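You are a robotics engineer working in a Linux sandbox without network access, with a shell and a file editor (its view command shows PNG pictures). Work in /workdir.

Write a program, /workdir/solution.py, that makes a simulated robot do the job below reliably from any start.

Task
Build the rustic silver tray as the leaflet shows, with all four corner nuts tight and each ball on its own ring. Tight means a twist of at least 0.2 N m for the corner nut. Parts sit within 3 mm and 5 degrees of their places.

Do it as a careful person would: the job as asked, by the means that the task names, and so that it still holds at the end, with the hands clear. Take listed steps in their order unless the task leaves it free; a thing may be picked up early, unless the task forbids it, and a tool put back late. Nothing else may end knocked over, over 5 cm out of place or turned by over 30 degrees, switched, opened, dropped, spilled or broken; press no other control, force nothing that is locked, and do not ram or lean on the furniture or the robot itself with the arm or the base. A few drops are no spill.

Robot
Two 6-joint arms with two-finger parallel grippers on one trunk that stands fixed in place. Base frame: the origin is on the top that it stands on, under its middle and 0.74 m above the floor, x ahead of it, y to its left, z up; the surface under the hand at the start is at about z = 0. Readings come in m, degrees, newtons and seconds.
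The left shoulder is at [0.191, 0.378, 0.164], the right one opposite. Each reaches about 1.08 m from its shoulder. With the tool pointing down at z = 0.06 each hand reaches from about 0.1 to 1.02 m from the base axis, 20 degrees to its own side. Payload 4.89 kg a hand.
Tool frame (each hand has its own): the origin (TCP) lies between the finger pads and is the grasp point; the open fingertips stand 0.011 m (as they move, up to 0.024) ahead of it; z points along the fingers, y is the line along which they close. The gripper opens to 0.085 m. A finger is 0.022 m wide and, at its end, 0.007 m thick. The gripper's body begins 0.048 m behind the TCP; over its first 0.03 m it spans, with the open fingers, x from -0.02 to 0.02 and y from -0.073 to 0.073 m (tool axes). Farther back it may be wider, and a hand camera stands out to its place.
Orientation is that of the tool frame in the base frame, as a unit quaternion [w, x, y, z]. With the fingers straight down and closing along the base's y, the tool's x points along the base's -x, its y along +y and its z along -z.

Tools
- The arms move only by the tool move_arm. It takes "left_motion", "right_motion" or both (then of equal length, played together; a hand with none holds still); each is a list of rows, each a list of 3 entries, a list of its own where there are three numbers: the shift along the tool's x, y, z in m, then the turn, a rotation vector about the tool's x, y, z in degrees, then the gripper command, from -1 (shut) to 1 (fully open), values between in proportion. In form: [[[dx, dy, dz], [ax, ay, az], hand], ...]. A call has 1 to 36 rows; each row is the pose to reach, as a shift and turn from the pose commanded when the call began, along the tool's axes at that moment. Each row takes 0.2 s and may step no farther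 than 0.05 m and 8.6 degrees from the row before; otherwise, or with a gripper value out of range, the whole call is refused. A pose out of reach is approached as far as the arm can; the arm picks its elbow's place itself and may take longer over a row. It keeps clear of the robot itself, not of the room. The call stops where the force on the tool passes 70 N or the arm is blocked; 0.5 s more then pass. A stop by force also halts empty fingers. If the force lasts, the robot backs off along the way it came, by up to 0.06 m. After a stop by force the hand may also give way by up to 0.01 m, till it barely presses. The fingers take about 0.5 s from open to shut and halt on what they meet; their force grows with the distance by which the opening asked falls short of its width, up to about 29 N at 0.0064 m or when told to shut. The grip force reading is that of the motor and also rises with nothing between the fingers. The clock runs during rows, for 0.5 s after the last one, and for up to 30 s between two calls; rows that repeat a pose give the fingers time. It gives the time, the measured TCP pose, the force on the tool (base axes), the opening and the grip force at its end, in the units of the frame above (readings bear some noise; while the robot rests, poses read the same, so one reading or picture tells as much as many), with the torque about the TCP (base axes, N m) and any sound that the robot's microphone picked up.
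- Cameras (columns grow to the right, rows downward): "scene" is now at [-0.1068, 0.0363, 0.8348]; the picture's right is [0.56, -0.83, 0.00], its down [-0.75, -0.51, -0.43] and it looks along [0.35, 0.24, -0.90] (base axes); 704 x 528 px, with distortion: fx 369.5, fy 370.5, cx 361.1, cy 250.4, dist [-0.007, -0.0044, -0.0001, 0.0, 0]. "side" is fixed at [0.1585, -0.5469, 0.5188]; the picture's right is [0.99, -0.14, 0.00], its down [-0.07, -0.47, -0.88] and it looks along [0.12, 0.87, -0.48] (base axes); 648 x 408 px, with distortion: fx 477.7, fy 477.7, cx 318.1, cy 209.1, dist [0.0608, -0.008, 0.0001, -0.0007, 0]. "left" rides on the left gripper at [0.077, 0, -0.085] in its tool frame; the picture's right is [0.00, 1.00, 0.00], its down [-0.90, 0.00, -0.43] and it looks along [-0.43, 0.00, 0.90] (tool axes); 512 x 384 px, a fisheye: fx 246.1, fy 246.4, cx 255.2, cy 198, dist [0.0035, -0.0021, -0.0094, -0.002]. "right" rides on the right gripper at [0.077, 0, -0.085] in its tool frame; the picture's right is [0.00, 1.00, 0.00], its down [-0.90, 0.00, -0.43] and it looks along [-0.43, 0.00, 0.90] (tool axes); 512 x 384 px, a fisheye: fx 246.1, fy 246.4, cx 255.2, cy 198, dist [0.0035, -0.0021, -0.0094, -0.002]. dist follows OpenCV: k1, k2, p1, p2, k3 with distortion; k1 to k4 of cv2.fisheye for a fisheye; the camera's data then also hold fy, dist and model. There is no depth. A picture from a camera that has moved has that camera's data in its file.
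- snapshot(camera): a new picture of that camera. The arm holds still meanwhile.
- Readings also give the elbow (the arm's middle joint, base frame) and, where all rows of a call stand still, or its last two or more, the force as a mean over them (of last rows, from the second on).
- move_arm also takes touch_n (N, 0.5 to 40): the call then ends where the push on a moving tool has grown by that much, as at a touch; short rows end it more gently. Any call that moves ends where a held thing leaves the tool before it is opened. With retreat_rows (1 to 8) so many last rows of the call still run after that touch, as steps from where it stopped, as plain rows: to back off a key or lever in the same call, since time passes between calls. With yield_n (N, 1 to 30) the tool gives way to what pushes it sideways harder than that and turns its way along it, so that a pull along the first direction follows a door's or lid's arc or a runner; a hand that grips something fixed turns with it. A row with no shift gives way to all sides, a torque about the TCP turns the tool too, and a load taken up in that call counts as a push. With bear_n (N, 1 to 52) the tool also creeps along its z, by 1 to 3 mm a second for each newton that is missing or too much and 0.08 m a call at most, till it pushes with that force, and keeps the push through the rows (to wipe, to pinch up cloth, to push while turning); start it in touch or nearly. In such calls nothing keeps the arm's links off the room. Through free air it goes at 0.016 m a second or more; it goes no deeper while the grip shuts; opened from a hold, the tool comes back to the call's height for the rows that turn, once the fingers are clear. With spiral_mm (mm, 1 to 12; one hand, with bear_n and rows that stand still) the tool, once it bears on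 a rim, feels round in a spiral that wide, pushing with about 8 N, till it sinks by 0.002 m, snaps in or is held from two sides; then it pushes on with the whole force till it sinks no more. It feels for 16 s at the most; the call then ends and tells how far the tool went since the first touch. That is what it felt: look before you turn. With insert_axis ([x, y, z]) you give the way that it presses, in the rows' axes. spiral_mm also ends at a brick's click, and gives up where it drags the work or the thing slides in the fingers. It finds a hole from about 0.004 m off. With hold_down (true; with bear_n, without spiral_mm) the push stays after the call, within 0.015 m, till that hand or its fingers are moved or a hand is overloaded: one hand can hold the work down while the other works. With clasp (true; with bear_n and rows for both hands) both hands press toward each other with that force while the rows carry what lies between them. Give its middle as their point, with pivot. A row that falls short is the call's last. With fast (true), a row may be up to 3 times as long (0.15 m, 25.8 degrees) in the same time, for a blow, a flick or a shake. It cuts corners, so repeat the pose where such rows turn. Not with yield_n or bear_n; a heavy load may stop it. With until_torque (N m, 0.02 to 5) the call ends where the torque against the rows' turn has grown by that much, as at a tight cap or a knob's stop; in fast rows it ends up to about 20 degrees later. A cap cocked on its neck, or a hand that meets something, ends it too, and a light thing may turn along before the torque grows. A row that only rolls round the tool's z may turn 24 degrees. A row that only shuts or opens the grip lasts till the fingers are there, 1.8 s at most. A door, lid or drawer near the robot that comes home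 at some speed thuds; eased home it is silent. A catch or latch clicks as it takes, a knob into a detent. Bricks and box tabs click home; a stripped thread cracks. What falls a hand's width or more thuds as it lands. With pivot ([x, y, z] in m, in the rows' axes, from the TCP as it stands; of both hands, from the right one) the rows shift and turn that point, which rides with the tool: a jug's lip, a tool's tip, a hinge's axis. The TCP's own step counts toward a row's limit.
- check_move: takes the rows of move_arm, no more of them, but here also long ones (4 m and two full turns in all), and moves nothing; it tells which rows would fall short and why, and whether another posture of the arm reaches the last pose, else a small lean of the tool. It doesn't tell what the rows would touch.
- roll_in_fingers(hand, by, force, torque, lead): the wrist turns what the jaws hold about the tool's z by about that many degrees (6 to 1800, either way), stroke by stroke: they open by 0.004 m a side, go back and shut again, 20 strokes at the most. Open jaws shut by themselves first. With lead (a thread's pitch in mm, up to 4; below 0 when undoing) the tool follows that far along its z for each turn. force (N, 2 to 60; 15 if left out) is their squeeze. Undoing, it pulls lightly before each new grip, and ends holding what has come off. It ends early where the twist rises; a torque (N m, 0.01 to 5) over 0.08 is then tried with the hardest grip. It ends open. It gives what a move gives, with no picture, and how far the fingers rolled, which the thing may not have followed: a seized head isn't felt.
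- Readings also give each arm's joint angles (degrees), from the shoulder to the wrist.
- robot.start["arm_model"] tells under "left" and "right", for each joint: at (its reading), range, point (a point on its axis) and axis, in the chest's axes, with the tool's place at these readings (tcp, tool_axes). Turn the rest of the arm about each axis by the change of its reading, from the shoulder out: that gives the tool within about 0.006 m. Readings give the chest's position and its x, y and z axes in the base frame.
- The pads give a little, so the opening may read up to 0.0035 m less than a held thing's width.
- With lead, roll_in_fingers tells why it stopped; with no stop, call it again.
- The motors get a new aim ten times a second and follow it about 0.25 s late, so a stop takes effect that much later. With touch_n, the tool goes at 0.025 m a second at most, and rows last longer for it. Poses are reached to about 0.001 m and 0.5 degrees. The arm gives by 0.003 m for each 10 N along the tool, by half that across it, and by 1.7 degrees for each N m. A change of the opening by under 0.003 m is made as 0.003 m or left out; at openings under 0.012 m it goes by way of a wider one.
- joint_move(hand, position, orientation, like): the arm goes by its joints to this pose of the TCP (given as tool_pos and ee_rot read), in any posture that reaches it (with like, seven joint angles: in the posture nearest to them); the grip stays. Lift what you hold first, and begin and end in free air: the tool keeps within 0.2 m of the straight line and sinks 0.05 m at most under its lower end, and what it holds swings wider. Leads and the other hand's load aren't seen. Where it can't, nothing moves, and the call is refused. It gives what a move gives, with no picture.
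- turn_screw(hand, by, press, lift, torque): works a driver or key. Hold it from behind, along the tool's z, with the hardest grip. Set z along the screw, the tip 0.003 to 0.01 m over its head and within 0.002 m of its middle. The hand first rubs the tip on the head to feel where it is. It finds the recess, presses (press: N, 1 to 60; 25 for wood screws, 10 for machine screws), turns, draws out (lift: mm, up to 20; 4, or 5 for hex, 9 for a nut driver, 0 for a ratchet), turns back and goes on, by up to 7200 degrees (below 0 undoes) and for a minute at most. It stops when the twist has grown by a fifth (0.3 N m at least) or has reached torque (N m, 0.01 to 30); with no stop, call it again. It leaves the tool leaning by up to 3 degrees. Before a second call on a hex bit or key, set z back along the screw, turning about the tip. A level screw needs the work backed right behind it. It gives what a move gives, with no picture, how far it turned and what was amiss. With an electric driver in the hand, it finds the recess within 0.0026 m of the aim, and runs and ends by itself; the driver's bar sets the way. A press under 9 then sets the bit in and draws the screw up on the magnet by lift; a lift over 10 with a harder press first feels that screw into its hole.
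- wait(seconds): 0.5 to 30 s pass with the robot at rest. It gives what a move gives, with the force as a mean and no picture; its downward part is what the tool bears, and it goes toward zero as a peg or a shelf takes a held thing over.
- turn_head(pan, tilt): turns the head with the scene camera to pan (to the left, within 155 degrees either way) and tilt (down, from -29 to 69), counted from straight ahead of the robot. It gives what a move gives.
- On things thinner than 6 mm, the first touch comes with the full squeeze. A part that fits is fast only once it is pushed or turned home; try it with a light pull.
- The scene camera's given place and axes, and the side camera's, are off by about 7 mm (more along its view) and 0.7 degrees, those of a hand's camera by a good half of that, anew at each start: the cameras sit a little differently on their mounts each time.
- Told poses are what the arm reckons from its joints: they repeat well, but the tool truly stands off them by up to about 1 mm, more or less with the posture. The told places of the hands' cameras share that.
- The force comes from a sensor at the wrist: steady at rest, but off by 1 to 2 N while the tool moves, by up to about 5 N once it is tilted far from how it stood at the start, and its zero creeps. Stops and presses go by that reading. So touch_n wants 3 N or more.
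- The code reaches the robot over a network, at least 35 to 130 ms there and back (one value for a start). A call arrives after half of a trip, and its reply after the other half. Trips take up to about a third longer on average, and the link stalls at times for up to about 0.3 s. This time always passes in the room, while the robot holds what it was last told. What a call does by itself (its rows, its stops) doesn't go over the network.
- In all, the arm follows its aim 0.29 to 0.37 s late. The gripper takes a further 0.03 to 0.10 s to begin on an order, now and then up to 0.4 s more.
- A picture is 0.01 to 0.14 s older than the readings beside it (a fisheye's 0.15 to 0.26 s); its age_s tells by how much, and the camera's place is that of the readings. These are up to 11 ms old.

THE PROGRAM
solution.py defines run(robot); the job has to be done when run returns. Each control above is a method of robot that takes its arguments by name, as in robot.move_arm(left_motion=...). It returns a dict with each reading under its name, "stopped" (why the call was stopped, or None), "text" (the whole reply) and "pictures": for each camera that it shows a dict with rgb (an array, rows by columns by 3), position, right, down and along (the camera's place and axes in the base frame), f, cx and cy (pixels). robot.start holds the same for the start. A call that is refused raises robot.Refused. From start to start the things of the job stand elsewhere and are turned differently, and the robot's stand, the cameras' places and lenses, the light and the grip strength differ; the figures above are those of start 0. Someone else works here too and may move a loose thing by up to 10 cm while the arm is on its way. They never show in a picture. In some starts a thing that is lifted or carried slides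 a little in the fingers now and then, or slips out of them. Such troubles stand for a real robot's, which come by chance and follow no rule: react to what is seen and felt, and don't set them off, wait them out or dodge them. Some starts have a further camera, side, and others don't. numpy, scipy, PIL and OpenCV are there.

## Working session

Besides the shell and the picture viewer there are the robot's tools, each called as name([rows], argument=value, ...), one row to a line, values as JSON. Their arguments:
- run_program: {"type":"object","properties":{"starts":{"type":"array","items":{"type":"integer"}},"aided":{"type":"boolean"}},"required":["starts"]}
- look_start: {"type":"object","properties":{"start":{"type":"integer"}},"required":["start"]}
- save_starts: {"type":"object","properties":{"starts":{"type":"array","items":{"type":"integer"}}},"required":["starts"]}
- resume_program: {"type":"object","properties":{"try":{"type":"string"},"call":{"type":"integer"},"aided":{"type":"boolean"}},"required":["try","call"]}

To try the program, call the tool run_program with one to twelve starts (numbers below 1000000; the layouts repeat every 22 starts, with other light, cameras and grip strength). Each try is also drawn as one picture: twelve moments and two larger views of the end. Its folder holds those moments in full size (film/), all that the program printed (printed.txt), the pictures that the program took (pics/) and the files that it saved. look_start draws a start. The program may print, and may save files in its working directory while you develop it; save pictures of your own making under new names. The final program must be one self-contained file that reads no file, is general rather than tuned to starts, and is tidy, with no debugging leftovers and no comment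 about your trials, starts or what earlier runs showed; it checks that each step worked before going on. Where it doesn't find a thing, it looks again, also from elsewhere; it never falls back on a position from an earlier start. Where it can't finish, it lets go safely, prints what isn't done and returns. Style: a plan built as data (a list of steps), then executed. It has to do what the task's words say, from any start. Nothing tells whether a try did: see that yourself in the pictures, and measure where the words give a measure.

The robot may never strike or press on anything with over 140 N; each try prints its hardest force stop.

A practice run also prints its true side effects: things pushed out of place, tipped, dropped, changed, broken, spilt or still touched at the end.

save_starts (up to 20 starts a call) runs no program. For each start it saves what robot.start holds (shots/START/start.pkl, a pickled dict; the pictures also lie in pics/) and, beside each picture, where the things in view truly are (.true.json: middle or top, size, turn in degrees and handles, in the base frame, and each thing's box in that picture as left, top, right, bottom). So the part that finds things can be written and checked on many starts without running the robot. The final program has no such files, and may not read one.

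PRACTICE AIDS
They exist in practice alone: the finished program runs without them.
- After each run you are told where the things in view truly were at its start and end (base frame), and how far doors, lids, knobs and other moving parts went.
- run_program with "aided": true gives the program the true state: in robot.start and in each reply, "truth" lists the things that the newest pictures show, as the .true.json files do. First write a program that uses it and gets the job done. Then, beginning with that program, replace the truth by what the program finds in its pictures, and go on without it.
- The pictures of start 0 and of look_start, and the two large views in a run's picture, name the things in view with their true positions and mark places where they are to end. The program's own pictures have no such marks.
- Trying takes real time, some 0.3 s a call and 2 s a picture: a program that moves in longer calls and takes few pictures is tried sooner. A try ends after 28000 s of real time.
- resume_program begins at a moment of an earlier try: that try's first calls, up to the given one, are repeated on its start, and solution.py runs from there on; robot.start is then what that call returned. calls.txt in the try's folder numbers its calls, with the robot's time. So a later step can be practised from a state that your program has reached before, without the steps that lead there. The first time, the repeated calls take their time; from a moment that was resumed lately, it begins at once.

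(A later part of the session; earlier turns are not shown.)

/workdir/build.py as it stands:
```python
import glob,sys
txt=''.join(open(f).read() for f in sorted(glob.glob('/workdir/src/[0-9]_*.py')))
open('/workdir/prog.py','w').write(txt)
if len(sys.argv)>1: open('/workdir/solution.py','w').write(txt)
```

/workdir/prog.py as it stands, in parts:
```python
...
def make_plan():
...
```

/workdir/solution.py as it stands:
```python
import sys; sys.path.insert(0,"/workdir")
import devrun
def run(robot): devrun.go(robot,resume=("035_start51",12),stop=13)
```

```bash
cd /workdir && cat src/5_bench.py src/7_plan.py
```

```text
# ---------------------------------------------------------------- what is on the bench

KIT = {LONG_SLAT: 4, SHORT_SLAT: 2, HANDLE: 2, NUT: 4, RING: 4,
       WHITE_BALL: 1, LARGE_BALL: 1, SMALL_BALL: 1, GOLD_BALL: 1}
BARE_PEGS = tuple(Thing(PEG, shift(*peg, FLOOR.height)) for peg in PEGS)
MAP_CELL, MAP_CORNER = 0.004, np.array([0.0, -1.0])
HOVER_HEIGHT = 0.15
MOUNT_SPREAD = [0.003, 0.003, 0.005, 0.4, 0.4, 0.4]


class Bench:
    """Finds the tray and the loose parts, and keeps track of them."""

    def __init__(self, robot):
        readings = dict(robot.start)
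        self.arms = [Arm(robot, hand, readings) for hand in SIDES]
        self.tray = None
        self.mounted = []
        self.loose = []
        self.refuted = []
        self.free_map = None
        self.back = 0.7
        self.ends = (-1.0, 1.0)

    def use(self, arm):
        for other in self.arms:
            if other is not arm:
                other.park()
        return arm

    def built(self):
        """The parts on the tray, in the base frame."""
        return [thing.moved(self.tray.pose) for thing in self.mounted]

    def mount(self, thing):
        """Notes a part as built in."""
        self.set_mounted(self.mounted + [thing.moved(inverse(self.tray.pose))])
        self.loose = [other for other in self.loose if self.could_be_loose(other)]

    def set_mounted(self, things):
        """With parts on it, the tray is seen by its pegs, and once rings hide these, by the top of its frame."""
        rim = tuple(thing for thing in things if thing.kind.shape in ('slat', 'nut') and thing.pose[2, 3] > 0.03)
        marks = rim if any(thing.kind is RING for thing in things) else BARE_PEGS
        self.mounted, self.tray = things, replace(self.tray, kind=TRAY, marks=marks)

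    def known(self, kind):
        """The loose parts of a kind, upright or not."""
        return [thing for thing in self.loose if part_of(thing.kind) is kind]

    def wanted(self, kind):
        """How many parts of a kind are still to be built in."""
        return KIT[kind] - sum(thing.kind is kind for thing in self.mounted)

    def missing(self, kind):
        return self.wanted(kind) > len(self.known(kind))

    def solids(self, things):
        """These things, with the whole tray as far as it is built."""
        boards = (self.tray.pose @ shift(z=FLOOR.height / 2), [FLOOR.length / 2, FLOOR.width / 2, FLOOR.height / 2], 0.0)
        return Obstacles([self.tray, *self.built(), *things], [boards])

    def could_be_loose(self, thing):
        """Whether any of a thing's kind are left, and its spot is not taken by the tray."""
        room = self.solids([]).distance(apply(thing.pose, spine(thing.kind)))
        return self.wanted(part_of(thing.kind)) > 0 and room > (0.008 if part_of(thing.kind) is NUT else 0.002)

    def look_alikes(self, kind):
        """The kind, with the loose ones that might be taken for it."""
        return [other for other in KIT
                if self.wanted(other) and other.colour == kind.colour and (other.length > 0.1) == (kind.length > 0.1)]

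    def on_tray(self, thing):
        over = abs(apply(inverse(self.tray.pose) @ thing.pose, spine(thing.kind))[:, :2])
        return (over < [FLOOR.length / 2 + 0.01, FLOOR.width / 2 + 0.01]).all(axis=1).any()

    def obstacles(self, but=None, signs=False):
        """All known things but one, the leaflet, and if asked the signs behind the mats."""
        extra = [(shift(self.back + 0.025) @ turn(y=31) @ shift(0.05, 0, 0.15), [0.05, 2, 0.16], 0.0)]
        if signs:
            extra.append((shift(self.back + 0.01), [0.01, 2, 0.04], 0.0))
        return Obstacles([self.tray, *self.built(), *(thing for thing in self.loose if thing is not but)], extra)

    def overview(self, arm, pose):
        self.use(arm).opening = FULL_GAP
        arm.travel(arm.raised(pose, pose[2, 3]), pose[2, 3])
        return arm.look()

    def plausible(self, thing, view):
        """Whether a sighting can be a loose part, and is no print, no glint in mid-air and no known illusion."""
        x, y, z = thing.pose[:3, 3]
        within = x < self.back + 0.1 and self.ends[0] < y < self.ends[1] and -0.006 < z < 0.1
        refutals = sum(thing.kind is other.kind and overlap(thing, other) for other in self.refuted)
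        if not within or refutals > 1 or not self.could_be_loose(thing):
            return False
        if thing.kind.length > 0.1:
            return True
        bearers = self.solids([other for other in self.loose if other.kind.length > 0.1 or other.kind is RING])
        rests = z < 0.018 or bearers.distance(thing.pose[None, :3, 3]) < 0.006
        return rests and (view.stands_out(thing) or (bool(self.mounted) and self.on_tray(thing) and z > 0.005))

    def note(self, things, view):
        """Adds what was seen in a view to the known loose parts, and returns it."""
        seen = distinct(thing for thing in things if self.plausible(thing, view))
        older = [thing for thing in self.loose
                 if not any(thing.kind.colour == new.kind.colour and overlap(thing, new) for new in seen)]
        self.loose = distinct(older + seen)
        return seen

    def past_tray(self, views, kind):
        """For a small kind, the views less all of the tray that stands higher than it would on the floor."""
        return [view.without([self.tray, *self.built()] * (kind.length < 0.1), FLOOR.height + kind.height) for view in views]

    def verified(self, thing, views, allowance):
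        """A thing as it is measured in the views, or None if they don't bear it out."""
        thing = measure(thing, self.past_tray(views, thing.kind))
        shown = sure(thing, allowance) and any(view.has_colours(thing) for view in views)
        return thing if shown and self.could_be_loose(thing) else None

    def survey(self):
        """Looks along the bench from its middle outward, and calibrates both hand cameras on the floor."""
        views, floors = [], []
        for arm in self.arms:
            for aside in (0.1, 0.3, 0.5, 0.7):
                view = self.overview(arm, shift(0.335, aside * arm.side, 0.3) @ DOWN)
                views.append(view)
                floors += detect(view, Thing(FLOOR, shift(*view.tool[:2, 3]), marks=BARE_PEGS), 0.2)
        if not floors:
            raise Trouble('the floor is not in sight')
        self.tray = distinct(floors)[0]
        for arm in sorted(self.arms, key=lambda arm: -np.linalg.norm(arm.base - self.tray.pose[:2, 3])):
            self.calibrate(arm)
        seen = [thing for view in views for thing in self.note(on_bench(view, KIT, view.tool[:2, 3], 0.23), view)]
        ends = [abs(thing.pose[0, 0]) * LONG_SLAT.length / 2 + thing.pose[0, 3] for thing in seen if thing.kind is LONG_SLAT]
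        if not ends:
            raise Trouble('no long slat is in sight')
        self.back = np.median(ends) + 0.012
        self.map_bench(views)
        seen = distinct(thing for thing in seen
                        if thing.pose[0, 3] < self.back + 0.01 and self.ends[0] < thing.pose[1, 3] < self.ends[1])
        self.loose = [thing for kind, count in KIT.items() for thing in [t for t in seen if t.kind is kind][:count]]

    def views_of_tray(self, arm):
        """Tool poses from which an arm sees the whole tray, from three sides."""
        out = self.tray.pose[:2, 3] - arm.base
        point = arm.base + unit(out) * np.clip(np.linalg.norm(out), 0.3, 0.76)
        over = shift(*point) @ turn(z=np.degrees(np.arctan2(out[1], out[0])))
        return [over @ shift(0, y, z) @ turn(z=yaw) @ DOWN
                for y, z, yaw in ((0.06, 0.2, 0), (0, 0.15, 100), (0, 0.15, -100), (-0.06, 0.2, 0))]

    def calibrate(self, arm):
        """Finds how a hand's camera really sits: where the floor is the same in views from all sides."""
        views = []
        for pose in self.views_of_tray(arm):
            self.use(arm).travel(pose, 0.16)
            views.append(arm.look())
        seen = detect(views[0], self.tray, 0.15)
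        if not seen:
            raise Trouble('the floor is no longer where it was')
        spread = [0.01, 0.01, 0, 0, 0, 3]
        floor = fit(seen[0], views, spread, (10, 6, 4, 2, 2), MOUNT_SPREAD)
        floor = fit(replace(floor, pose=level(floor.pose)), views, spread, (4, 2, 2), MOUNT_SPREAD)
        if min(match(floor, [view]) for view in views) < 0.7:
            arm.mount[:] = 0
            raise Trouble(f'the {arm.hand} camera\'s views of the floor disagree')
        self.tray = floor

    def track(self, views):
        """Refines the tray's pose in these views. Returns whether they show it about where it was."""
        if self.tray.marks[0].kind is PEG:
            views = [view.without(self.built() + list(filter(self.on_tray, self.loose))) for view in views]
        tray = refit(self.tray, views, lying_spread(TRAY))
        if not sure(tray) or apart(tray.pose, self.tray.pose) > 0.01:
            return False
        self.tray = replace(tray, pose=level(tray.pose))
        return True

    def spot_tray(self, arm):
        """Looks at the tray from above, from more sides if need be. Returns the view that shows it, or None.

        The pegs' pattern repeats itself, so a tray that has moved has to show itself whole.
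        """
        for pose in self.views_of_tray(arm):
            self.use(arm).travel(pose, 0.3 if arm.held else 0.2)
            view = arm.look().without([arm.load()] if arm.held else [])
            if self.track([view]):
                return view
            for tray in detect(view, self.tray, 0.15):
                if np.sum(view.shares(tray) > 0.35) >= max(4, len(tray.marks) - 1):
                    self.tray = replace(tray, pose=level(tray.pose))
                    return view
        return None

    def find_tray(self, arm):
        view = self.spot_tray(arm)
        if view is None:
            raise Trouble('the tray is not in sight')
        return view

    def look_twice(self, arm, point, yaw=0, height=0.23):
        """Views of a spot from two sides."""
        out = point - arm.base
        point = arm.base + unit(out) * np.clip(np.linalg.norm(out) + 0.03, 0.31, 0.74)
        over = shift(*point, height) @ turn(z=arm.heading(point) + yaw)
        self.use(arm).opening = FULL_GAP
        views = []
        for side in (1, -1):
            arm.travel(arm.raised(over @ shift(0.03 * side, 0.06 * side) @ DOWN, height))
            views.append(arm.look())
        return views

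    def look_round(self, arm, kind, point):
        """Looks from four sides for a part round a spot, however it may lie there, and for its neighbours."""
        views = self.look_twice(arm, point) + self.look_twice(arm, point, 90)
        alikes = self.look_alikes(kind)
        others = on_bench(views[0], [other for other in KIT if self.wanted(other) and other not in alikes], point, 0.16)
        near = [thing for thing in self.loose if apart(thing.pose, shift(*point)) < 0.12]
        self.loose = [thing for thing in self.loose if thing not in near]
        found = [self.verified(thing, views, 0.12 * (thing in near)) for thing in near + list(filter(self.could_be_loose, others))]
        for alike in alikes:
            clear = self.past_tray(views, alike)
            if alike is NUT:
                found += detect_nuts(clear, point, 0.16)
            else:
                found += [thing for way in ways_to_lie(alike) for thing in detect_anywhere(clear, way, point, 0.16)]
        self.note(filter(None, found), views[0])

    def refute(self, arm, thing):
        """Forgets a thing that has proved not to lie as it was seen, and looks round for it."""
        self.loose.remove(thing)
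        self.refuted.append(thing)
        self.look_round(arm, part_of(thing.kind), thing.pose[:2, 3])

    def search(self, kind, last_seen):
        """Looks over the bench, from where a part was last seen outward, till all of its kind are accounted for."""
        points = [np.array([x, y]) for x in (0.2, 0.42) for y in np.arange(self.ends[0] + 0.12, self.ends[1], 0.21)]
        for point in sorted([self.tray.pose[:2, 3], *points], key=lambda point: apart(shift(*point), last_seen)):
            if not self.missing(kind):
                return
            self.look_round(min(self.arms, key=lambda arm: abs(np.linalg.norm(point - arm.base) - 0.45)), kind, point)
        self.refuted = []

    def map_bench(self, views):
        """Notes for each cell of the bench its distance from anything that is neither bare bench nor the floor."""
        cells = np.moveaxis(np.indices((160, 500)), 0, -1) * MAP_CELL + MAP_CORNER
        ground = np.dstack([cells, np.full(cells.shape[:2], MAT_TOP / 2)])
        on_floor = abs(apply(inverse(self.tray.pose), ground)[..., :2])
        free = (on_floor < [FLOOR.length / 2 + 0.006, FLOOR.width / 2 + 0.006]).all(axis=2)
        for view in views:
            pixels = view.project(ground)
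            near = abs(ground[..., 1] - view.tool[1, 3]) < 0.22
            free |= near & view.shows(pixels) & is_colour(sample(view.tones, pixels), 'bench')
        free &= ground[..., 0] < self.back + 0.028
        free = cv2.morphologyEx(free.astype(np.uint8), cv2.MORPH_CLOSE, np.ones((4, 4), np.uint8))
        self.free_map = cv2.distanceTransform(free, cv2.DIST_L2, 5) * MAP_CELL
        bare = ground[self.free_map > 0.015][:, 1]
        self.ends = (min(bare.min(), 0.0) - 0.04, max(bare.max(), 0.0) + 0.04)

    def margin(self, kind, poses):
        """How much free bench there is round a part at each of these poses."""
        grid = [(x * kind.length / 2, y * kind.width / 2, 0, 1) for x in np.linspace(-1, 1, 15) for y in np.linspace(-1, 1, 9)]
        x, y = np.moveaxis((poses[..., :2, :] @ np.transpose(grid) - MAP_CORNER[:, None]) / MAP_CELL, -2, 0)
        return ndimage.map_coordinates(self.free_map, [x, y], order=1).min(axis=-1)


def spine(kind):
    """Points through the middle of a part."""
    reach = max(0.0, kind.length / 2 - 0.02)
    return np.linspace([-reach, 0, kind.height / 2], [reach, 0, kind.height / 2], 25)


def anchors(kind):
    """The points of a part that have to meet the tray: a slat's holes, or the middle."""
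    return [(*hole, 0) for hole in holes(kind)] if kind.shape == 'slat' else [(0, 0, 0)]


def misfit(thing, place):
    """How far, on the level, a part is from a place, whichever way round it lies."""
    points = apply(thing.pose, anchors(thing.kind))[:, :2]
    wanted = apply(place, anchors(thing.kind))[:, :2]
    return min(np.linalg.norm(points - order, axis=1).max() for order in (wanted, wanted[::-1]))


# ---------------------------------------------------------------- the plan

@dataclass
class Step:
    """One step of the job: a skill of the builder, with the kind of part and its place on the floor."""
    title: str
    skill: str
    arguments: tuple = ()


def make_plan():
    plan = [Step('find the parts', 'survey'), Step('lay the floor within reach', 'position_floor')]
    x, y = POSTS[0]
    for layer, kind in enumerate([LONG_SLAT, SHORT_SLAT, LONG_SLAT, HANDLE], 1):
        for count, side in enumerate((1, -1), 1):
            place = shift(0, side * y) if kind is LONG_SLAT else shift(side * x) @ turn(z=90)
            plan.append(Step(f'layer {layer}: {kind.name} {count}', 'fit_in', (kind, shift(z=layer * FLOOR.height) @ place)))
    for count, post in enumerate(POSTS, 1):
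        plan.append(Step(f'cap nut {count}', 'fasten', (NUT, shift(*post, 5 * FLOOR.height))))
    for count, peg in enumerate(PEGS, 1):
        plan.append(Step(f'ring {count}', 'fit_in', (RING, shift(*peg, FLOOR.height))))
    balls = []
    for kind, peg in zip([WHITE_BALL, LARGE_BALL, SMALL_BALL, GOLD_BALL], PEGS):
        radius = kind.width / 2
        sunk = radius - np.sqrt(radius ** 2 - RING_BORE ** 2)
        balls.append((kind, shift(*peg, FLOOR.height + RING.height - sunk)))
    plan += [Step(kind.name, 'fit_in', (kind, place)) for kind, place in balls]
    plan += [Step(f'check the {kind.name}', 'check', (kind, place)) for kind, place in balls]
    return plan + [Step('take the hands away', 'withdraw')]


ATTEMPTS = 12


def carry_out(builder, step):
    """Tries a step, and again after clearing up whatever went wrong. Returns whether it was done."""
    builder.route = None
    for arm in builder.arms:
        arm.mishaps.clear()
    for attempt in range(ATTEMPTS):
        try:
            if attempt:
                builder.recover()
            getattr(builder, step.skill)(*step.arguments)
            print('done:', step.title)
            return True
        except Trouble as trouble:
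            print(f'{step.title}: {trouble}')
    return False


def run(robot):
    builder, plan = Builder(robot), make_plan()
    for index, step in enumerate(plan):
        if not carry_out(builder, step):
            carry_out(builder, plan[-1])
            print('not done:', '; '.join(left.title for left in plan[index:-1] or [step]))
            return
    print('the tray is built')
```

```bash
cd /workdir && sed -n 1,290p src/6_skills.py
```

```text
# ---------------------------------------------------------------- handling the parts

LINE_UP_HEIGHT = POST_TOP + 0.006
TOLERANCE = {'slat': 0.0007, 'nut': 0.0005, 'ring': 0.0006, 'ball': 0.002}
THREAD_PITCH, STROKE_GAP = 0.00125, 0.034
SNUG_TORQUE, TIGHT_TORQUE, AIMED_TORQUE = 0.14, 0.2, 0.26
NUT_GRIP = next(grips(NUT))[1]


class Builder(Bench):
    """The skills that the plan's steps call on."""

    def __init__(self, robot):
        super().__init__(robot)
        self.vacated = []
        self.route = None
        self.fallen = None

    def post_strain(self, floors):
        """The cost of working on the four posts of a floor at each of these poses."""
        posts = (floors @ np.array([(*post, 0, 1) for post in POSTS]).T)[..., :2, :]
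        out = np.array([np.linalg.norm(posts - arm.base[:, None], axis=-2) for arm in self.arms])
        costs = np.interp(out, [0.229, 0.233, 0.28, 0.5, 0.55, 0.888, 0.892], [10, 1.5, 0, 0, 4, 5, 12]).min(axis=0)
        return (costs + np.interp(out.min(axis=0), [SHOULDER_SWEEP, SHOULDER_SWEEP + 0.01], [100, 0])).sum(axis=-1)

    def floor_path(self):
        """The poses by which the floor slides and turns over bare bench to where its posts are easiest to reach."""
        steps = np.arange(-16, 17)
        slides = np.array([[shift(x, y) for y in 0.01 * steps] for x in 0.01 * steps])
        poses = slides[:, :, None] @ np.array([self.tray.pose @ turn(z=yaw) for yaw in 6.5 * steps])
        room = self.margin(FLOOR, poses)
        toll = 4 * np.maximum(0.02 - room, 0) + 2 * (room < 0.003)
        lengths = 0.03 * np.linalg.norm(np.indices((3, 3, 3)) - 1, axis=0)
        effort = np.full(room.shape, 1e6)
        effort[16, 16, 16] = 0
        for _ in range(80):
            effort = np.minimum(effort, ndimage.grey_erosion(effort, structure=-lengths, mode='nearest') + toll)
        cost = effort + self.post_strain(poses) + 60 * np.maximum(0.026 - room, 0) + 10 * (room < 0.01) + 0.8 * (effort > 0)
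        cells = [np.array(np.unravel_index(cost.argmin(), cost.shape))]
        effort = np.pad(effort, 1, constant_values=1e6)
        while (cells[-1] != 16).any():
            x, y, yaw = cells[-1]
            around = effort[x:x + 3, y:y + 3, yaw:yaw + 3] + np.where(lengths > 0, lengths, 1e6)
            cells.append(cells[-1] + np.unravel_index(around.argmin(), around.shape) - 1)
        return [poses[tuple(cell)] for cell in reversed(cells)]

    def slide_floor(self, path):
        """Takes the floor by a middle peg along the path, as far as one grip allows."""
        obstacles, gap, options = self.obstacles(), PEG.width + 0.012, []
        for arm, peg, spin in itertools.product(self.arms, BARE_PEGS[1:3], spins(PEG)):
            grip = peg.pose @ spin @ shift(z=finger_reach(gap)) @ DOWN
            way = list(itertools.takewhile(lambda tool: arm.leeway(tool) > 0.002, (floor @ grip for floor in path)))
            if len(way) > 1:
                cost = strain(arm, way[0], gap, obstacles) + self.blindness(way[0]) + apart(way[-1], shift(*arm.base))
                options.append((cost - len(way), arm, grip, len(way)))
        if not options:
            raise Trouble('no peg of the floor is within reach')
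        _, arm, grip, count = min(options, key=lambda option: option[0])
        self.use(arm).opening = gap
        arm.travel(arm.raised(path[0] @ grip, HOVER_HEIGHT))
        if self.track([arm.look()]) and np.linalg.norm(self.tray.pose[:2] - path[0][:2], axis=0).max() < 0.02:
            arm.settle(shift(z=0.012) @ self.tray.pose @ grip, 0.001)
            arm.lower(shift(z=-0.004) @ self.tray.pose @ grip)
            arm.go(shift(z=0.001) @ arm.tool)
            arm.set_opening(0.0)
            if abs(arm.gap - PEG.width) < 0.004:
                grip = inverse(self.tray.pose) @ arm.tool
                way = [floor @ grip for floor in path[1:count]]
                arm.play([pose for ends in zip([arm.tool, *way], way) for pose in line(*ends, 0.008)], touch_n=15)
                self.tray = replace(self.tray, pose=level(arm.tool @ inverse(grip)))
            arm.set_opening(gap)
            arm.go(arm.raised(arm.tool, HOVER_HEIGHT))
        self.find_tray(arm)

    def position_floor(self):
        """Moves the floor to where every post is within reach and clear of the arms' shoulders."""
        for _ in range(4):
            path = self.floor_path()
            if len(path) == 1:
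                break
            self.slide_floor(path)
        if self.post_strain(self.tray.pose) >= 100:
            raise Trouble('the floor still lies too near an arm')

    def blindness(self, tool):
        """The cost of the tray's marks that the camera would not see from above this tool pose."""
        x, y, _ = apply(inverse(tool) @ self.tray.pose, [mark.pose[:3, 3] for mark in self.tray.marks]).T
        return 0.25 * np.sum((x < -0.06) | (x > 0.135) | (abs(y) > 0.2))

    def route_to_tray(self, thing, place):
        at_goal = self.obstacles(thing)

        def drawback(arm, _, tool):
            if thing.kind is not NUT:
                return self.blindness(tool)
            first, last = stroke_range(arm, tool, at_goal) if tilt_of(tool) < 1 else (0, 0)
            return self.blindness(tool) + (200 / (last - first) + 0.005 * abs(first + last) if last - first > 40 else np.inf)

        goals = landings(thing.kind, self.tray.pose @ place)
        return best_route(self.arms, thing, goals, self.obstacles(thing, signs=True), at_goal, drawback)

    def free_spots(self, kind, near):
        """Poses for a part to be set down, where others lay or on bare bench; first those with room and near a pose."""
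        grid = [shift(x, y) @ turn(z=yaw) for y in np.arange(-0.7, 0.701, 0.04) for x in (0.26, 0.32, 0.38)
                for yaw in ((0,) if is_round(kind) else (0, 90))]
        bare = [spot for spot in grid if self.margin(kind, spot) > 0.025]
        vacated = [level(thing.pose, thing.pose[2, 3]) for thing in self.vacated if thing.kind.length >= kind.length]
        obstacles, tray, spots = self.obstacles(signs=True), self.solids([]), []
        for spot in vacated + bare:
            points = apply(spot, spine(kind))
            room = min(obstacles.distance(points), tray.distance(points) - 0.03) - kind.width / 2
            if room > 0.015:
                spots.append((apart(spot, near) + 5 * max(0.0, (0.06 if is_round(kind) else 0.02) - room), spot))
        return [spot for _, spot in sorted(spots, key=lambda entry: entry[0])]

    def route_to_bench(self, thing, place):
        """The way for a thing to a spot from which, upright, it can best go on to its place; or None."""
        kind, obstacles, routes = part_of(thing.kind), self.obstacles(thing, signs=True), []
        for spot in self.free_spots(kind, thing.pose)[:40]:
            onward = cost_of(self.route_to_tray(Thing(kind, spot), place))
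            route = onward < np.inf and best_route(self.arms, thing, landings(thing.kind, spot), obstacles, obstacles,
                                                   lambda _, goal, tool: awkwardness(thing.kind, goal, tool))
            if route:
                routes.append(replace(route, cost=route.cost + onward + len(routes)))
                if len(routes) > 5:
                    break
        return min(routes, key=cost_of, default=None)

    def choose(self, kind, place):
        """The route for the next part of a kind, and whether it leads straight to the place.

        A part that has fallen on the tray or on other parts goes first.
        """
        if self.fallen or not self.known(kind):
            self.search(kind, (self.fallen or [self.tray, *self.vacated][-1]).pose)
            self.fallen = None
        if not self.known(kind):
            raise Trouble(f'no loose {kind.name} is in sight')
        things = sorted(self.known(kind), key=lambda thing: -thing.score)[:self.wanted(kind)]
        things = [thing for thing in things if self.on_tray(thing) or thing.pose[2, 3] > 0.016] or things
        routes = [self.route_to_tray(thing, place) for thing in things if thing.kind is kind]
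        if any(routes):
            return min(filter(None, routes), key=lambda route: route.cost - 2 * route.thing.score), True
        route = next(filter(None, (self.route_to_bench(thing, place) for thing in things)), None)
        if route is None and things[0].kind in TOPPLED and kind is NUT:
            things[0].kind = STRAY_NUT
            route = self.route_to_bench(things[0], place)
        if route is None:
            self.make_room(things)
            raise Trouble(f'no arm can take the {kind.name} as it lies')
        return route, False

    def make_room(self, things):
        """Presses the fingertips on one of these things and draws it away from its neighbours.

        They are all forgotten, so that they are looked for afresh.
        """
        options = []
        for thing in (thing for thing in things if thing.kind.shape != 'ball'):
            obstacles, gap = self.obstacles(thing, signs=True), 2.6 * BAR_RADIUS * (thing.kind is HANDLE)
            moves = [shift(*turn(z=angle)[:2, 0] * way) for angle in range(0, 360, 30) for way in (0.008, 0.016, 0.024)]
            rooms = [min(obstacles.distance(apply(move @ thing.pose, spine(thing.kind))), thing.kind.width / 2 + 0.02)
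                     - 0.1 * np.linalg.norm(move[:2, 3]) for move in moves]
            move = moves[np.argmax(rooms)]
            for arm, spin, lean in itertools.product(self.arms, spins(thing.kind), (0, 20, -20)):
                tips = thing.pose @ spin @ shift(z=thing.kind.height + 0.011 * abs(np.sin(np.radians(lean))))
                tool = tips @ turn(y=180 + lean) @ shift(z=-finger_reach(gap))
                cost = sum(strain(arm, pose, gap, obstacles) for pose in (tool, move @ tool)) + 0.1 * abs(lean)
                options.append((cost - 500 * max(rooms), arm, tool, gap, move, thing))
        cost, arm, tool, gap, move, thing = min(options, key=lambda option: option[0], default=[np.inf] * 6)
        self.loose = [other for other in self.loose if other not in things]
        self.refuted += things
        if cost < np.inf:
            self.use(arm).opening = gap
            arm.travel(shift(z=0.015) @ tool)
            if arm.lower(off_the_bench(shift(z=-0.016) @ tool, gap, MAT_TOP), 3):
                arm.bear_down([arm.tool] * 2 + line(arm.tool, move @ arm.tool, 0.004))
            self.look_round(arm, part_of(thing.kind), thing.pose[:2, 3])

    def examine(self, route):
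        """Looks at a route's thing from aside and from above. Returns whether it lies as the route expects."""
        arm, expected, tool = self.use(route.arm), route.thing, route.taking()
        arm.opening = min(opening_to_take(expected.kind) + 0.02, FULL_GAP)
        height = max(HOVER_HEIGHT, tool[2, 3] + 0.1)
        above = arm.raised(tool, height)
        asides = [arm.raised(above @ shift(x, y), height) for x in (-0.05, 0.0) for y in (0.06, -0.06)]
        aside = max(asides, key=lambda pose: min(arm.leeway(pose), 0.005))
        arm.travel(aside)
        views = [arm.look()]
        arm.go(above)
        views.append(arm.look())
        thing = self.verified(expected, views, 0.12)
        if thing is None:
            self.refute(arm, expected)
            return False
        self.loose[self.loose.index(expected)] = thing
        route.thing = thing
        change = untwist(inverse(expected.pose) @ thing.pose)
        return (thing.kind is expected.kind and np.linalg.norm(change[:3]) < 0.006
                and np.linalg.norm(change[3:]) < (5 if thing.kind.length > 0.1 else 15))

    def grasp(self, route):
        """Takes a route's thing and lifts it."""
        arm, thing, tool = route.arm, route.thing, route.taking()
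        arm.opening = opening_to_take(thing.kind)
        arm.settle(shift(z=thing.kind.height + 0.008) @ tool, 0.0007)
        unloaded = arm.weight
        touched = arm.lower(tool)
        if arm.tool[2, 3] < tool[2, 3] + 0.005:
            if touched:
                arm.go(shift(z=0.001) @ arm.tool)
            arm.set_opening(0.0)
        gripped, short = abs(arm.gap - thing.kind.width) < 0.004, tool[2, 3] - arm.tool[2, 3]
        if gripped and self.on_tray(thing) and thing.kind.shape != 'ball':
            arm.go(shift(z=0.008) @ arm.tool)
            gripped = arm.weight < unloaded + 2.0
            if not gripped:
                arm.lower(tool)
        if not gripped:
            arm.mishaps.append(tool)
            self.free_hand(arm)
            self.refute(arm, thing)
            raise Trouble(f'the fingers missed the {thing.kind.name}')
        self.loose.remove(thing)
        if not self.on_tray(thing) and thing.pose[2, 3] < 0.013 and tilt_of(thing.pose) < 3:
            self.vacated.append(thing)
        arm.held = Thing(thing.kind, inverse(route.grip) @ shift(z=short))
        arm.go(arm.raised(arm.tool, max(0.085, arm.tool[2, 3] + 0.04) + 0.05 * self.on_tray(thing)))
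        self.inspect(arm)

    def inspect(self, arm):
        """Checks that the part is still held, and measures how it lies in the fingers. Returns the view past it."""
        kind = arm.held.kind
        if arm.gap < kind.width - 0.004:
            raise Trouble(f'the {kind.name} slipped out of the fingers')
        view = arm.look()
        thing = arm.load()
        if kind.upright is None:
            if not thing.score:
                spread = [0.003, 0.001, 0, 0, 0, 0 if is_round(kind) else 0.2]
                thing = fit(thing, [view], spread)
                if kind.shape == 'slat' and thing.score < 0.5:
                    moved = fit(moved_lengthwise(thing, [view], 0.1), [view], spread)
                    thing = moved if moved.score > 0.5 else thing
            slid = fit(thing, [view], [0.004, 0, 0.004 * is_round(kind), 0, 0, 0], (10, 6, 4, 2, 2))
            if np.linalg.norm(slid.pose[:3, 3] - thing.pose[:3, 3]) > 0.0015 and slid.score > match(thing, [view]) + 0.08:
                thing = slid
        askew = apart(thing.pose, arm.load().pose) > 0.015
        arm.held = thing.moved(inverse(view.tool))
        if askew:
            raise Trouble(f'the {kind.name} lies far off its place in the fingers')
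        return view.without([thing])

    def carry(self, arm, goal):
        """Takes the held part to a pose of the tool, no higher than the things on the way require."""
        obstacles, load = self.obstacles(), apply(arm.held.pose, spine(arm.held.kind))
        points = np.vstack([load, hand_points(arm.held.kind.width)])

        def clear(tool):
            return (obstacles.distance(apply(tool, points)) > 0.02 and obstacles.distance(apply(tool, load)) > 0.035
                    and (arm.held.kind.length < 0.1 or arm.room(tool, apply(tool, load)) > 0))

        heights = (height for height in (0.13, 0.16, 0.2) if all(map(clear, arm.swing(goal, height)[::3])))
        arm.travel(goal, next(heights, 0.3))

    def line_up(self, arm, place):
        """Brings the held part over its place, just above the height of the posts, as the camera sees both."""
        kind = arm.held.kind

        def goal(height=LINE_UP_HEIGHT):
            return shift(z=height - place[2, 3]) @ self.tray.pose @ place @ inverse(arm.held.pose)

        overhead = 0.125 if any(thing.kind is HANDLE for thing in self.mounted) else 0.1
        self.carry(arm, arm.raised(goal(), goal(overhead)[2, 3]))
        views = [self.inspect(arm)]
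        if not self.track(views):
            views = [self.find_tray(arm)]
        if apart(arm.tool, goal()) > 0.005 or arm.tool[2, 3] > goal(overhead)[2, 3] + 0.02:
            self.carry(arm, arm.raised(goal(), goal(overhead)[2, 3]))
        for _ in range(4):
            if arm.leeway(goal()) < -0.005:
                raise Trouble(f'the place of the {kind.name} is out of reach')
            arm.settle(goal(), TOLERANCE[kind.shape], apply(arm.held.pose, anchors(kind)))
            self.track(views + [self.inspect(arm)])
            if misfit(arm.load(), self.tray.pose @ place) < 1.2 * TOLERANCE[kind.shape]:
                break

    def let_go(self, arm):
```

```bash
cd /workdir && sed -n 290,540p src/6_skills.py; cat devrun.py
```

```text
    def let_go(self, arm):
        """Opens the fingers and rises. Returns the part as it was left."""
        thing = arm.load()
        arm.set_opening(opening_to_leave(thing.kind))
        arm.held = None
        if thing.kind.upright:
            arm.go(arm.tool @ shift(z=-0.04))
        arm.go(arm.raised(arm.tool, HOVER_HEIGHT + 0.02))
        return thing

    def set_down(self, arm, goal):
        """Leaves the held part on the bench, in this pose."""
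        kind = arm.held.kind
        tool = off_the_bench(goal @ inverse(arm.held.pose), opening_to_leave(kind), 0.0)
        self.carry(arm, shift(z=0.03) @ tool)
        arm.lower(shift(z=-0.006) @ tool)
        thing = self.let_go(arm)
        if kind.upright:
            self.look_round(arm, kind.upright, goal[:2, 3])
        else:
            self.loose.append(replace(thing, score=0.9))

    def put_aside(self, arm):
        """Sets the held part down at the handiest free spot."""
        kind, grip, obstacles = arm.held.kind, inverse(arm.held.pose), self.obstacles(signs=True)
        goals = [goal for spot in self.free_spots(part_of(kind), arm.tool)[:30] for goal in landings(kind, spot)]
        if not goals:
            raise Trouble(f'there is no room to set the {kind.name} down')
        self.set_down(arm, min(goals, key=lambda goal: strain(arm, goal @ grip, opening_to_leave(kind), obstacles)
                               + awkwardness(kind, goal, goal @ grip) + apart(goal, arm.tool)
                               + 0.002 * abs(wrap(yaw_of(goal @ grip) - yaw_of(arm.tool)))))

    def bring(self, kind, place):
        """Gets a part of the kind lined up over the place. Returns the arm that holds it, and the place as turned for it."""
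        for _ in range(8):
            route, direct = self.choose(kind, place)
            turned = inverse(self.tray.pose) @ route.goal
            if self.examine(route):
                self.grasp(route)
                if direct:
                    self.route = replace(route, goal=turned)
                    self.line_up(route.arm, turned)
                    return route.arm, turned
                self.set_down(route.arm, route.goal)
        raise Trouble(f'the {kind.name} is never where it was last seen')

    def above(self, arm, place):
        """How far the held part is above its place."""
        return arm.load().pose[2, 3] - place[2, 3]

    def press_home(self, arm, place, within):
        """Lowers the held part, feeling for the way where it is held up. Returns whether it came this near its place."""
        for _ in range(3):
            arm.lower(shift(z=-self.above(arm, place) - 0.003) @ arm.tool)
            if self.above(arm, place) < within:
                return True
            arm.feel_round()
        return self.above(arm, place) < within

    def sighted(self, arm, kind, place, least=0.5):
        """Looks at a place from two sides. If a part sits there, notes it as built in. Returns whether it does."""
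        views = self.look_twice(arm, (self.tray.pose @ place)[:2, 3], height=0.2)
        if not self.track([view.without([Thing(kind, self.tray.pose @ place)]) for view in views]):
            self.spot_tray(arm)
        expected = self.tray.pose @ place
        spread = [0.003, 0.003, 0.003, 0, 0, 0] if is_round(kind) else [0.002, 0.002, 0.003, 0, 2, 1]
        thing = refit(Thing(kind, expected), views, spread)
        heights = apply(thing.pose, anchors(kind))[:, 2] - expected[2, 3]
        seen = thing.score > (0.28 if kind is HANDLE else least) and any(view.has_colours(thing) for view in views)
        if not seen or misfit(thing, expected) > (0.0035 if kind is RING else 0.006) or abs(heights).max() > 0.004:
            return False
        self.mount(Thing(kind, shift(*thing.pose[:2, 3], expected[2, 3]) if is_round(kind) else expected))
        return True

    def confirm(self, arm, kind, place):
        """Checks by sight that the part just let go sits at its place, and notes it as built in."""
        view = arm.look()
        if is_round(kind) and self.track([view.without([Thing(kind, self.tray.pose @ place)])]):
            thing = fit(Thing(kind, self.tray.pose @ place), [view], [0.003, 0.003, 0, 0, 0, 0])
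            if sure(thing) and view.has_colours(thing) and misfit(thing, self.tray.pose @ place) < 0.003:
                return self.mount(thing)
        if not self.sighted(arm, kind, place, 0.35):
            raise Trouble(f'the {kind.name} does not sit at its place')

    def arrived(self, kind, place):
        """Whether a part sits at its place although the last attempt to bring it there ended in trouble."""
        return self.route is not None and self.sighted(self.route.arm, kind, place)

    def slip_on(self, arm, place):
        """Works the held slat over its posts' tips and shoulders. Returns whether it got down to its place."""
        arm.lower(shift(z=POST_SHOULDER + 0.003 - arm.load().pose[2, 3]) @ arm.tool)
        for _ in range(3):
            arm.feel_round()
            if arm.gap < LONG_SLAT.width - 0.004:
                raise Trouble(f'the {arm.held.kind.name} slipped out of the fingers')
            if arm.load().pose[2, 3] < POST_SHOULDER - 0.002:
                arm.lower(shift(z=-self.above(arm, place) - 0.003) @ arm.tool, 6)
            if self.above(arm, place) < 0.006:
                return True
        return False

    def nest(self, arm, place):
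        """Lowers the held ring round its peg, or the held ball on its ring. Returns whether it rests at its place."""
        kind = arm.held.kind
        ready = shift(z=0.012 - self.above(arm, place)) @ arm.tool
        arm.go(ready)
        arm.settle(ready, TOLERANCE[kind.shape], apply(arm.held.pose, anchors(kind)))
        if kind is RING:
            overhang = arm.load().pose[2, 3] - apply(arm.tool, hand_points(kind.width))[:, 2].min()
            return self.press_home(arm, place, 0.002 + max(overhang, 0.0))
        return arm.lower(shift(z=-0.022) @ ready) and self.above(arm, place) < 0.007

    def fit_in(self, kind, place):
        """Slips a slat or a handle over two posts, or sets a ring or a ball at its peg."""
        if self.arrived(kind, place):
            return
        arm, place = self.bring(kind, place)
        lower = self.slip_on if kind.shape == 'slat' else self.nest
        if not lower(arm, place):
            arm.go(arm.raised(arm.tool, 0.125))
            self.line_up(arm, place)
            if not lower(arm, place):
                raise Trouble(f'the {kind.name} does not go down to its place')
        self.let_go(arm)
        self.confirm(arm, kind, place)

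    def check(self, kind, place):
        """Looks at a ball once more, and puts it back if it has left its ring."""
        arm = max(self.arms, key=lambda arm: arm.tool[0, 3])
        self.set_mounted([thing for thing in self.mounted if thing.kind is not kind])
        if not self.sighted(arm, kind, place):
            self.fit_in(kind, place)

    def regain_nut(self):
        """Feels for a nut on the post of the last attempt. Returns whether the fingers now hold one there."""
        arm, tool = self.use(self.route.arm), self.tray.pose @ self.route.goal @ NUT_GRIP
        arm.opening = opening_to_take(NUT)
        arm.travel(arm.raised(tool, HOVER_HEIGHT))
        self.track([arm.look()])
        tool = self.tray.pose @ self.route.goal @ NUT_GRIP
        arm.settle(shift(z=0.035) @ tool, 0.0007)
        if not arm.lower(tool):
            arm.set_opening(0.0)
            if abs(arm.gap - NUT.width) < 0.002:
                arm.held = Thing(NUT, inverse(NUT_GRIP))
                return True
            arm.set_opening(opening_to_take(NUT))
        arm.go(arm.raised(arm.tool, HOVER_HEIGHT))
        return False

    def fasten(self, kind, place):
        """Sets a cap nut on a post and screws it tight."""
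        if self.route is None or not self.regain_nut():
            if not self.press_home(*self.bring(kind, place), 0.0092):
                raise Trouble('the cap nut does not go onto the post')
        arm, place = self.route.arm, self.route.goal
        try:
            self.screw(arm, place)
        finally:
            self.let_go(arm)
        self.mount(Thing(kind, self.tray.pose @ place))

    def screw(self, arm, place):
        """Turns the held nut down its post, stroke by stroke, till the torque measured at rest shows it tight."""
        seated = self.tray.pose @ place @ NUT_GRIP
        first, last = stroke_range(arm, seated, self.obstacles())
        seated[:2, 3] = arm.load().pose[:2, 3]
        start = seated @ turn(z=first)
        arm.go(shift(z=arm.tool[2, 3] - start[2, 3]) @ start)

        def regrip():
            back = helix(arm.tool, wrap(yaw_of(arm.tool) - yaw_of(start) + 90) - 90, 23)
            arm.play([arm.tool, *back, start, start, start], [STROKE_GAP] * (len(back) + 3) + [0.0])
            if arm.gap < NUT.width - 0.004:
                raise Trouble('the cap nut came off the post')

        turned = 0
        while not arm.play(helix(arm.tool, last - first, 23), until_torque=SNUG_TORQUE):
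            turned += last - first
            if turned > 9 * 360:
                raise Trouble('the cap nut does not take the thread')
            regrip()
        self.tighten(arm, regrip, last - first)

    def tighten(self, arm, regrip, stroke):
        """Turns on in small steps. A weak grip slips before the aimed torque, and adds a brisk stroke instead."""
        torques = []
        for _ in range(4):
            arm.set_opening(STROKE_GAP)
            zero = arm.torque
            regrip()
            for pose in helix(arm.tool, min(50, stroke), 5):
                arm.play([pose])
                torques.append(arm.torque - zero)
                if torques[-1] > AIMED_TORQUE:
                    return
            regrip()
            arm.play(helix(arm.tool, stroke, 23), until_torque=1.5 * AIMED_TORQUE)
            if max(torques) > TIGHT_TORQUE:
                return
        raise Trouble('the cap nut does not get tight')

    def free_hand(self, arm):
        """Lifts a hand clear and sets down whatever it holds. Returns the part that it has lost, if any."""
        lost = None
        if arm.held and arm.gap < arm.held.kind.width - 0.004:
            lost, arm.held = arm.load(), None
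        elif arm.held is None and arm.tool[2, 3] < 0.13:
            arm.set_opening(min(FULL_GAP, max(arm.opening, arm.gap + 0.008)))
        arm.go(arm.raised(arm.tool, max(HOVER_HEIGHT, arm.tool[2, 3])))
        if arm.held:
            self.put_aside(arm)
        return lost

    def recover(self):
        """Frees both hands, and looks for what fell."""
        for arm in self.arms:
            arm.mishaps += [arm.aim] * (arm.aim is not None)
            lost = self.free_hand(arm)
            if lost:
                self.fallen = lost
                self.look_round(arm, part_of(lost.kind), lost.pose[:2, 3])

    def withdraw(self):
        """Takes both hands, empty, away from the bench."""
        for arm in self.arms:
            self.free_hand(arm)
        for arm in self.arms:
            arm.park()


def cost_of(route):
    return route.cost if route else np.inf


def stroke_range(arm, tool, obstacles):
    """How far the open fingers can roll backward and forward from this pose on a post."""
    def free(angle):
        rolled = tool @ turn(z=angle)
        return arm.leeway(rolled) > 0.001 and obstacles.distance(apply(rolled, hand_points(STROKE_GAP))) > 0.002

    return [max(itertools.takewhile(free, range(0, 91 * sense, 10 * sense)), key=abs, default=0) for sense in (-1, 1)]


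def helix(tool, angle, pace):
    """The poses by which a hand rolls so far, following a nut along its thread."""
    angles = np.linspace(0, angle, int(abs(angle) / pace) + 2)[1:]
    return [tool @ shift(z=THREAD_PITCH * angle / 360) @ turn(z=angle) for angle in angles]
"""dev wrapper: tracing, state snapshots for resume"""
import sys,pickle,glob,time,traceback,os
import prog as P
from prog import *
np.set_printoptions(precision=2,suppress=True,linewidth=200)
class Proxy:
    def __init__(s,r): s.r=r;s.n=0;s.start=r.start;s.Refused=r.Refused;s.truth=None
    def __getattr__(s,k):
        if k.startswith('__'): raise AttributeError(k)
        f=getattr(s.r,k)
        def g(*a,**kw):
            s.n+=1;r=f(*a,**kw)
            if k=='snapshot': s.truth=r.get('truth');s.truth=s.truth.get('things') if isinstance(s.truth,dict) else s.truth
            if k=='move_arm' and not {'until_torque','touch_n','bear_n'}&set(kw) and len(list(kw.values())[0])==1 and sys._getframe(2).f_code.co_name=='tighten': log('  twist',round(r[list(kw)[0][:-7]+'_moment'][2]-sys._getframe(2).f_locals['zero'],2))
            if 'sound' in r['text'] or 'hear' in r['text']: log('  SOUND',[l for l in r['text'].split('\n') if 'sound' in l or 'hear' in l])
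            if 'until_torque' in kw and r['stopped']: log('  torque stop',kw['until_torque'],r['stopped'][:60],r['left_moment'],r['right_moment'])
            elif r['stopped'] and 'as was asked' not in r['stopped']: log('  STOP',r['stopped'][:150])
            return r
        return g
    def __getstate__(s): return {'n':s.n}
LOG=[];RB=[type("N",(),{"n":0})];FITS=[];View.call=0
def log(*a): LOG.append(f'[{RB[0].n}] '+' '.join(map(str,a)))
def ps(p): return f"({p[0,3]*1e3:.1f},{p[1,3]*1e3:.1f},{p[2,3]*1e3:.1f} y{yaw_of(p):.2f} t{tilt_of(p):.1f})"
def tw(p): return untwist(p)*[1e3,1e3,1e3,1,1,1]
def truth(a):
    T=[t for t in (RB[0].truth or []) if 'centre' in t]
    c=apply(a.load().pose,[0,0,a.held.kind.height/2 if a.held.kind is not HANDLE else .022])
    t=min(T,key=lambda t:np.linalg.norm(t['centre']-c),default=None)
    if t is None or np.linalg.norm(t['centre']-c)>.03: return ''
    return 'TRUE-est %s tilt %s'%(np.round((t['centre']-c)@a.tool[:3,:3]*1e3,1),t.get('tilt'))
def wrapm(cls,name,fn):
    old=getattr(cls,name)
    def new(self,*a,**k):
        r=old(self,*a,**k);fn(self,r,*a,**k);return r
    setattr(cls,name,new)
def looked(s,v): v.call=RB[0].n
wrapm(Arm,'look',looked)
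_fit=P.fit
def fit2(thing,views,spread,*a,**k):
    r=_fit(thing,views,spread,*a,**k)
    who=[sys._getframe(i).f_code.co_name for i in range(1,7)]
    if not {'detect','detect_anywhere'}&set(who):
        for v in views: FITS.append((v.call,v.mount.copy(),v.tool,np.packbits(v.clear),r.kind.name,r.pose,r.score,[(m.kind.name,m.pose) for m in r.marks],next(w for w in who if w not in('refit','<genexpr>','<listcomp>','best_fit'))))
    return r
P.fit=fit2
wrapm(Bench,'survey',lambda s,r:log('survey back %.3f'%s.back,np.round(s.ends,2),ps(s.tray.pose),'\n'+'\n'.join(f'   {k.name}: '+' '.join(f'{ps(t.pose)}{t.score:.2f}' for t in s.loose if t.kind is k) for k in KIT)))
wrapm(Bench,'calibrate',lambda s,r,a:log('calib',a.hand,a.mount*[1e3,1e3,1e3,1,1,1],ps(s.tray.pose),'%.2f'%s.tray.score))
wrapm(Bench,'track',lambda s,r,v,*a:log('  track',r,len(v),ps(s.tray.pose),'%.2f'%s.tray.score))
wrapm(Bench,'note',lambda s,r,*a:s.free_map is not None and log('  note',' '.join(f'{t.kind.name}{ps(t.pose)}{t.score:.2f}' for t in r)))
def bestf(): return max(FITS[-4:],key=lambda f:f[6])
wrapm(Builder,'sighted',lambda s,r,*a:log('  sighted',r,'z %.1f'%(bestf()[5][2,3]*1e3),'t%.1f'%tilt_of(bestf()[5]),'%.2f'%bestf()[6]))
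wrapm(Bench,'find_tray',lambda s,r,a:log('  find_tray',ps(s.tray.pose),'%.2f'%s.tray.score))
wrapm(Builder,'nest',lambda s,r,a,p:log('  nest',r,'%.1f'%(s.above(a,p)*1e3)))
wrapm(Builder,'regain_nut',lambda s,r:log('  regain',r))
_tr=Arm.travel
def trv(s,g,h=.2):
    if s.held: log('  carry',h)
    _tr(s,g,h)
Arm.travel=trv
wrapm(Builder,'floor_path',lambda s,r:log('path',len(r),ps(r[0]),ps(r[-1]),'strain %.2f -> %.2f'%(s.post_strain(r[0]),s.post_strain(r[-1]))))
wrapm(Builder,'choose',lambda s,r,k,p:log('choose',k.name,r[0].arm.hand,'cost %.2f'%r[0].cost,ps(r[0].thing.pose),'tool',ps(r[0].taking()),'->' if r[1] else 'RELAY '+r[0].thing.kind.name,ps(r[0].goal@r[0].grip)))
wrapm(Builder,'examine',lambda s,r,ro:log('  examine',r,ps(ro.thing.pose),'%.2f'%ro.thing.score))
wrapm(Builder,'inspect',lambda s,r,a:log('  held',tw(a.held.pose@turn(x=180)),'%.2f'%a.held.score,'gap',a.gap,truth(a)))
wrapm(Builder,'press_home',lambda s,r,a,p,w:log('  pressed',r,'%.1f'%(s.above(a,p)*1e3),'misfit %.2f'%(1e3*_mis(a.load(),s.tray.pose@p))))
wrapm(Arm,'lower',lambda s,r,g,*a:r and log('  touch',ps(s.tool),'dz %.1f'%(1e3*(s.tool[2,3]-g[2,3]))))
def hz(a): return 'held z %.1f'%(1e3*(a.tool@a.held.pose)[2,3]) if a.held else ''
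def ft(a): return f"grip {a.readings[a.hand+'_gripper_force']} F{np.array(a.readings[a.hand+'_wrist_force'])} M{np.array(a.readings[a.hand+'_moment'])} gap {a.gap}"
wrapm(Arm,'feel_round',lambda s,r,*a:log('  bear',hz(s),ft(s)))
wrapm(Builder,'slip_on',lambda s,r,a,p:log('  slip_on',r,hz(a),ft(a)))
wrapm(Builder,'screw',lambda s,r,a,p:log('  screwed',hz(a),ft(a)))
_mis=P.misfit
def mis(t,p):
    r=_mis(t,p)
    if sys._getframe(1).f_code.co_name in('line_up','confirm','sighted'): log('  misfit %.2f'%(r*1e3),sys._getframe(1).f_code.co_name,'%.2f'%t.score,tw(inverse(p)@t.pose))
    return r
P.misfit=mis
KINDS={k.name+("%d"%k.tip if k.tip>90 else ""):k for k in [*vars(P).values(),*TOPPLED] if isinstance(k,Kind)}
KINDS.update({k.upright.name+" on its side":k for k in TOPPLED if k.tip==90})
P.Kind.__reduce__=lambda k:(kind_named,(k.name+("%d"%k.tip if k.tip>90 else ""),))
def kind_named(n): return KINDS[n]
def near(p,r=.2):
    return '; '.join('%s(%.0f,%.0f,%.0f y%s t%s)'%(t.get('name','')[:12],*np.array(t['centre'])*1e3,t.get('yaw'),t.get('tilt')) for t in (RB[0].truth or []) if 'centre' in t and np.linalg.norm(np.array(t['centre'][:2])-p)<r and (t.get('tilt') or 0)>3)
wrapm(Bench,'look_round',lambda s,r,a,k,p:log('  looked round',k.name,np.round(p*1e3),'missing',s.missing(k),'TILTED',near(p,.3)))
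wrapm(Bench,"search",lambda s,r,k,p:log('  searched',k.name,'missing',s.missing(k)))
wrapm(Builder,'make_room',lambda s,r,t:log('  made room',[x.kind.name+ps(x.pose) for x in t]))
def saboteur(robot,odds):
    import zlib
    rng=np.random.default_rng(zlib.crc32(robot.start['pictures']['left']['rgb'].tobytes())+odds.get('seed',0));st={'held':False,'n':-1}
    old=Arm.follow
    def follow(a,path):
        if a.held is None: st['held']=False;return old(a,path)
        if not st['held'] or sys._getframe(2).f_code.co_name=='grasp':
            st['held']=True;st['n']=rng.choice(3,p=odds.get('when',[.35,.55,.1])) if rng.random()<odds.get(a.held.kind.shape,0) else -1
        st['n']-=1
        if st['n']!=-1 or sys._getframe(2).f_code.co_name=='screw': return old(a,path)
        k=rng.integers(len(path));path=(path+[path[-1]]*2)[:k+3]
        a.play(path,[0.0]*(k+1)+[a.held.kind.width+.012]*2);a.set_opening(0.0);log('  SABOTAGE',a.held.kind.name,ps(a.load().pose))
        raise Trouble('slipped (sabotage)')
    Arm.follow=follow
def go(robot,resume=None,stop=None,hook=None,sabotage=None):
    if sabotage: saboteur(robot,sabotage)
    rb=RB[0]=Proxy(robot);plan=make_plan();first=0
    said=[]
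    def say(*a):
        log('##',*a)
        if ': ' in a[0]:
            'sabotage' in a[0] or print(rb.n,a[0][:70]);said.append(a[0])
            if said.count(a[0])>=(2 if "no loose" in a[0] else 4) and 'slipped' not in a[0]: raise SystemError('repeated trouble')
    P.print=say
    if resume:
        first=resume[1];b=pickle.load(open(glob.glob(f'/workdir/runs/{resume[0]}*/state{first}.pkl')[0],'rb'));rb.n=b.arms[0].robot.n
        for a in b.arms: a.robot=rb
        b.arms[0].readings.update({k:v for k,v in robot.start.items() if k in b.arms[0].readings})
    else: b=Builder(rb)
    t0=time.time()
    try:
        if hook: hook(b)
        for i,st in list(enumerate(plan))[first:stop]:
            log('== step',i,st.title,'clock',b.arms[0].readings['clock'],'real %.0f'%(time.time()-t0))
            if not carry_out(b,st): print('FAILED at',i,st.title);break
            b.arms[0].readings.pop('pictures',None)
            pickle.dump(b,open(f'state{i+1}.pkl','wb'))
    except SystemError as e: print(e)
    except Exception: print(traceback.format_exc()[-1500:])
    finally:
        print('real %.0f'%(time.time()-t0));open('log.txt','w').write('\n'.join(LOG));pickle.dump(FITS,open('fits.pkl','wb'))
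Builder.fallen=None
```

```bash
cd /workdir && python3 build.py 1 && python3 -c "import solution; print(len(solution.make_plan()))" && wc solution.py
```

```text
27
 1966 11730 96884 solution.py
```

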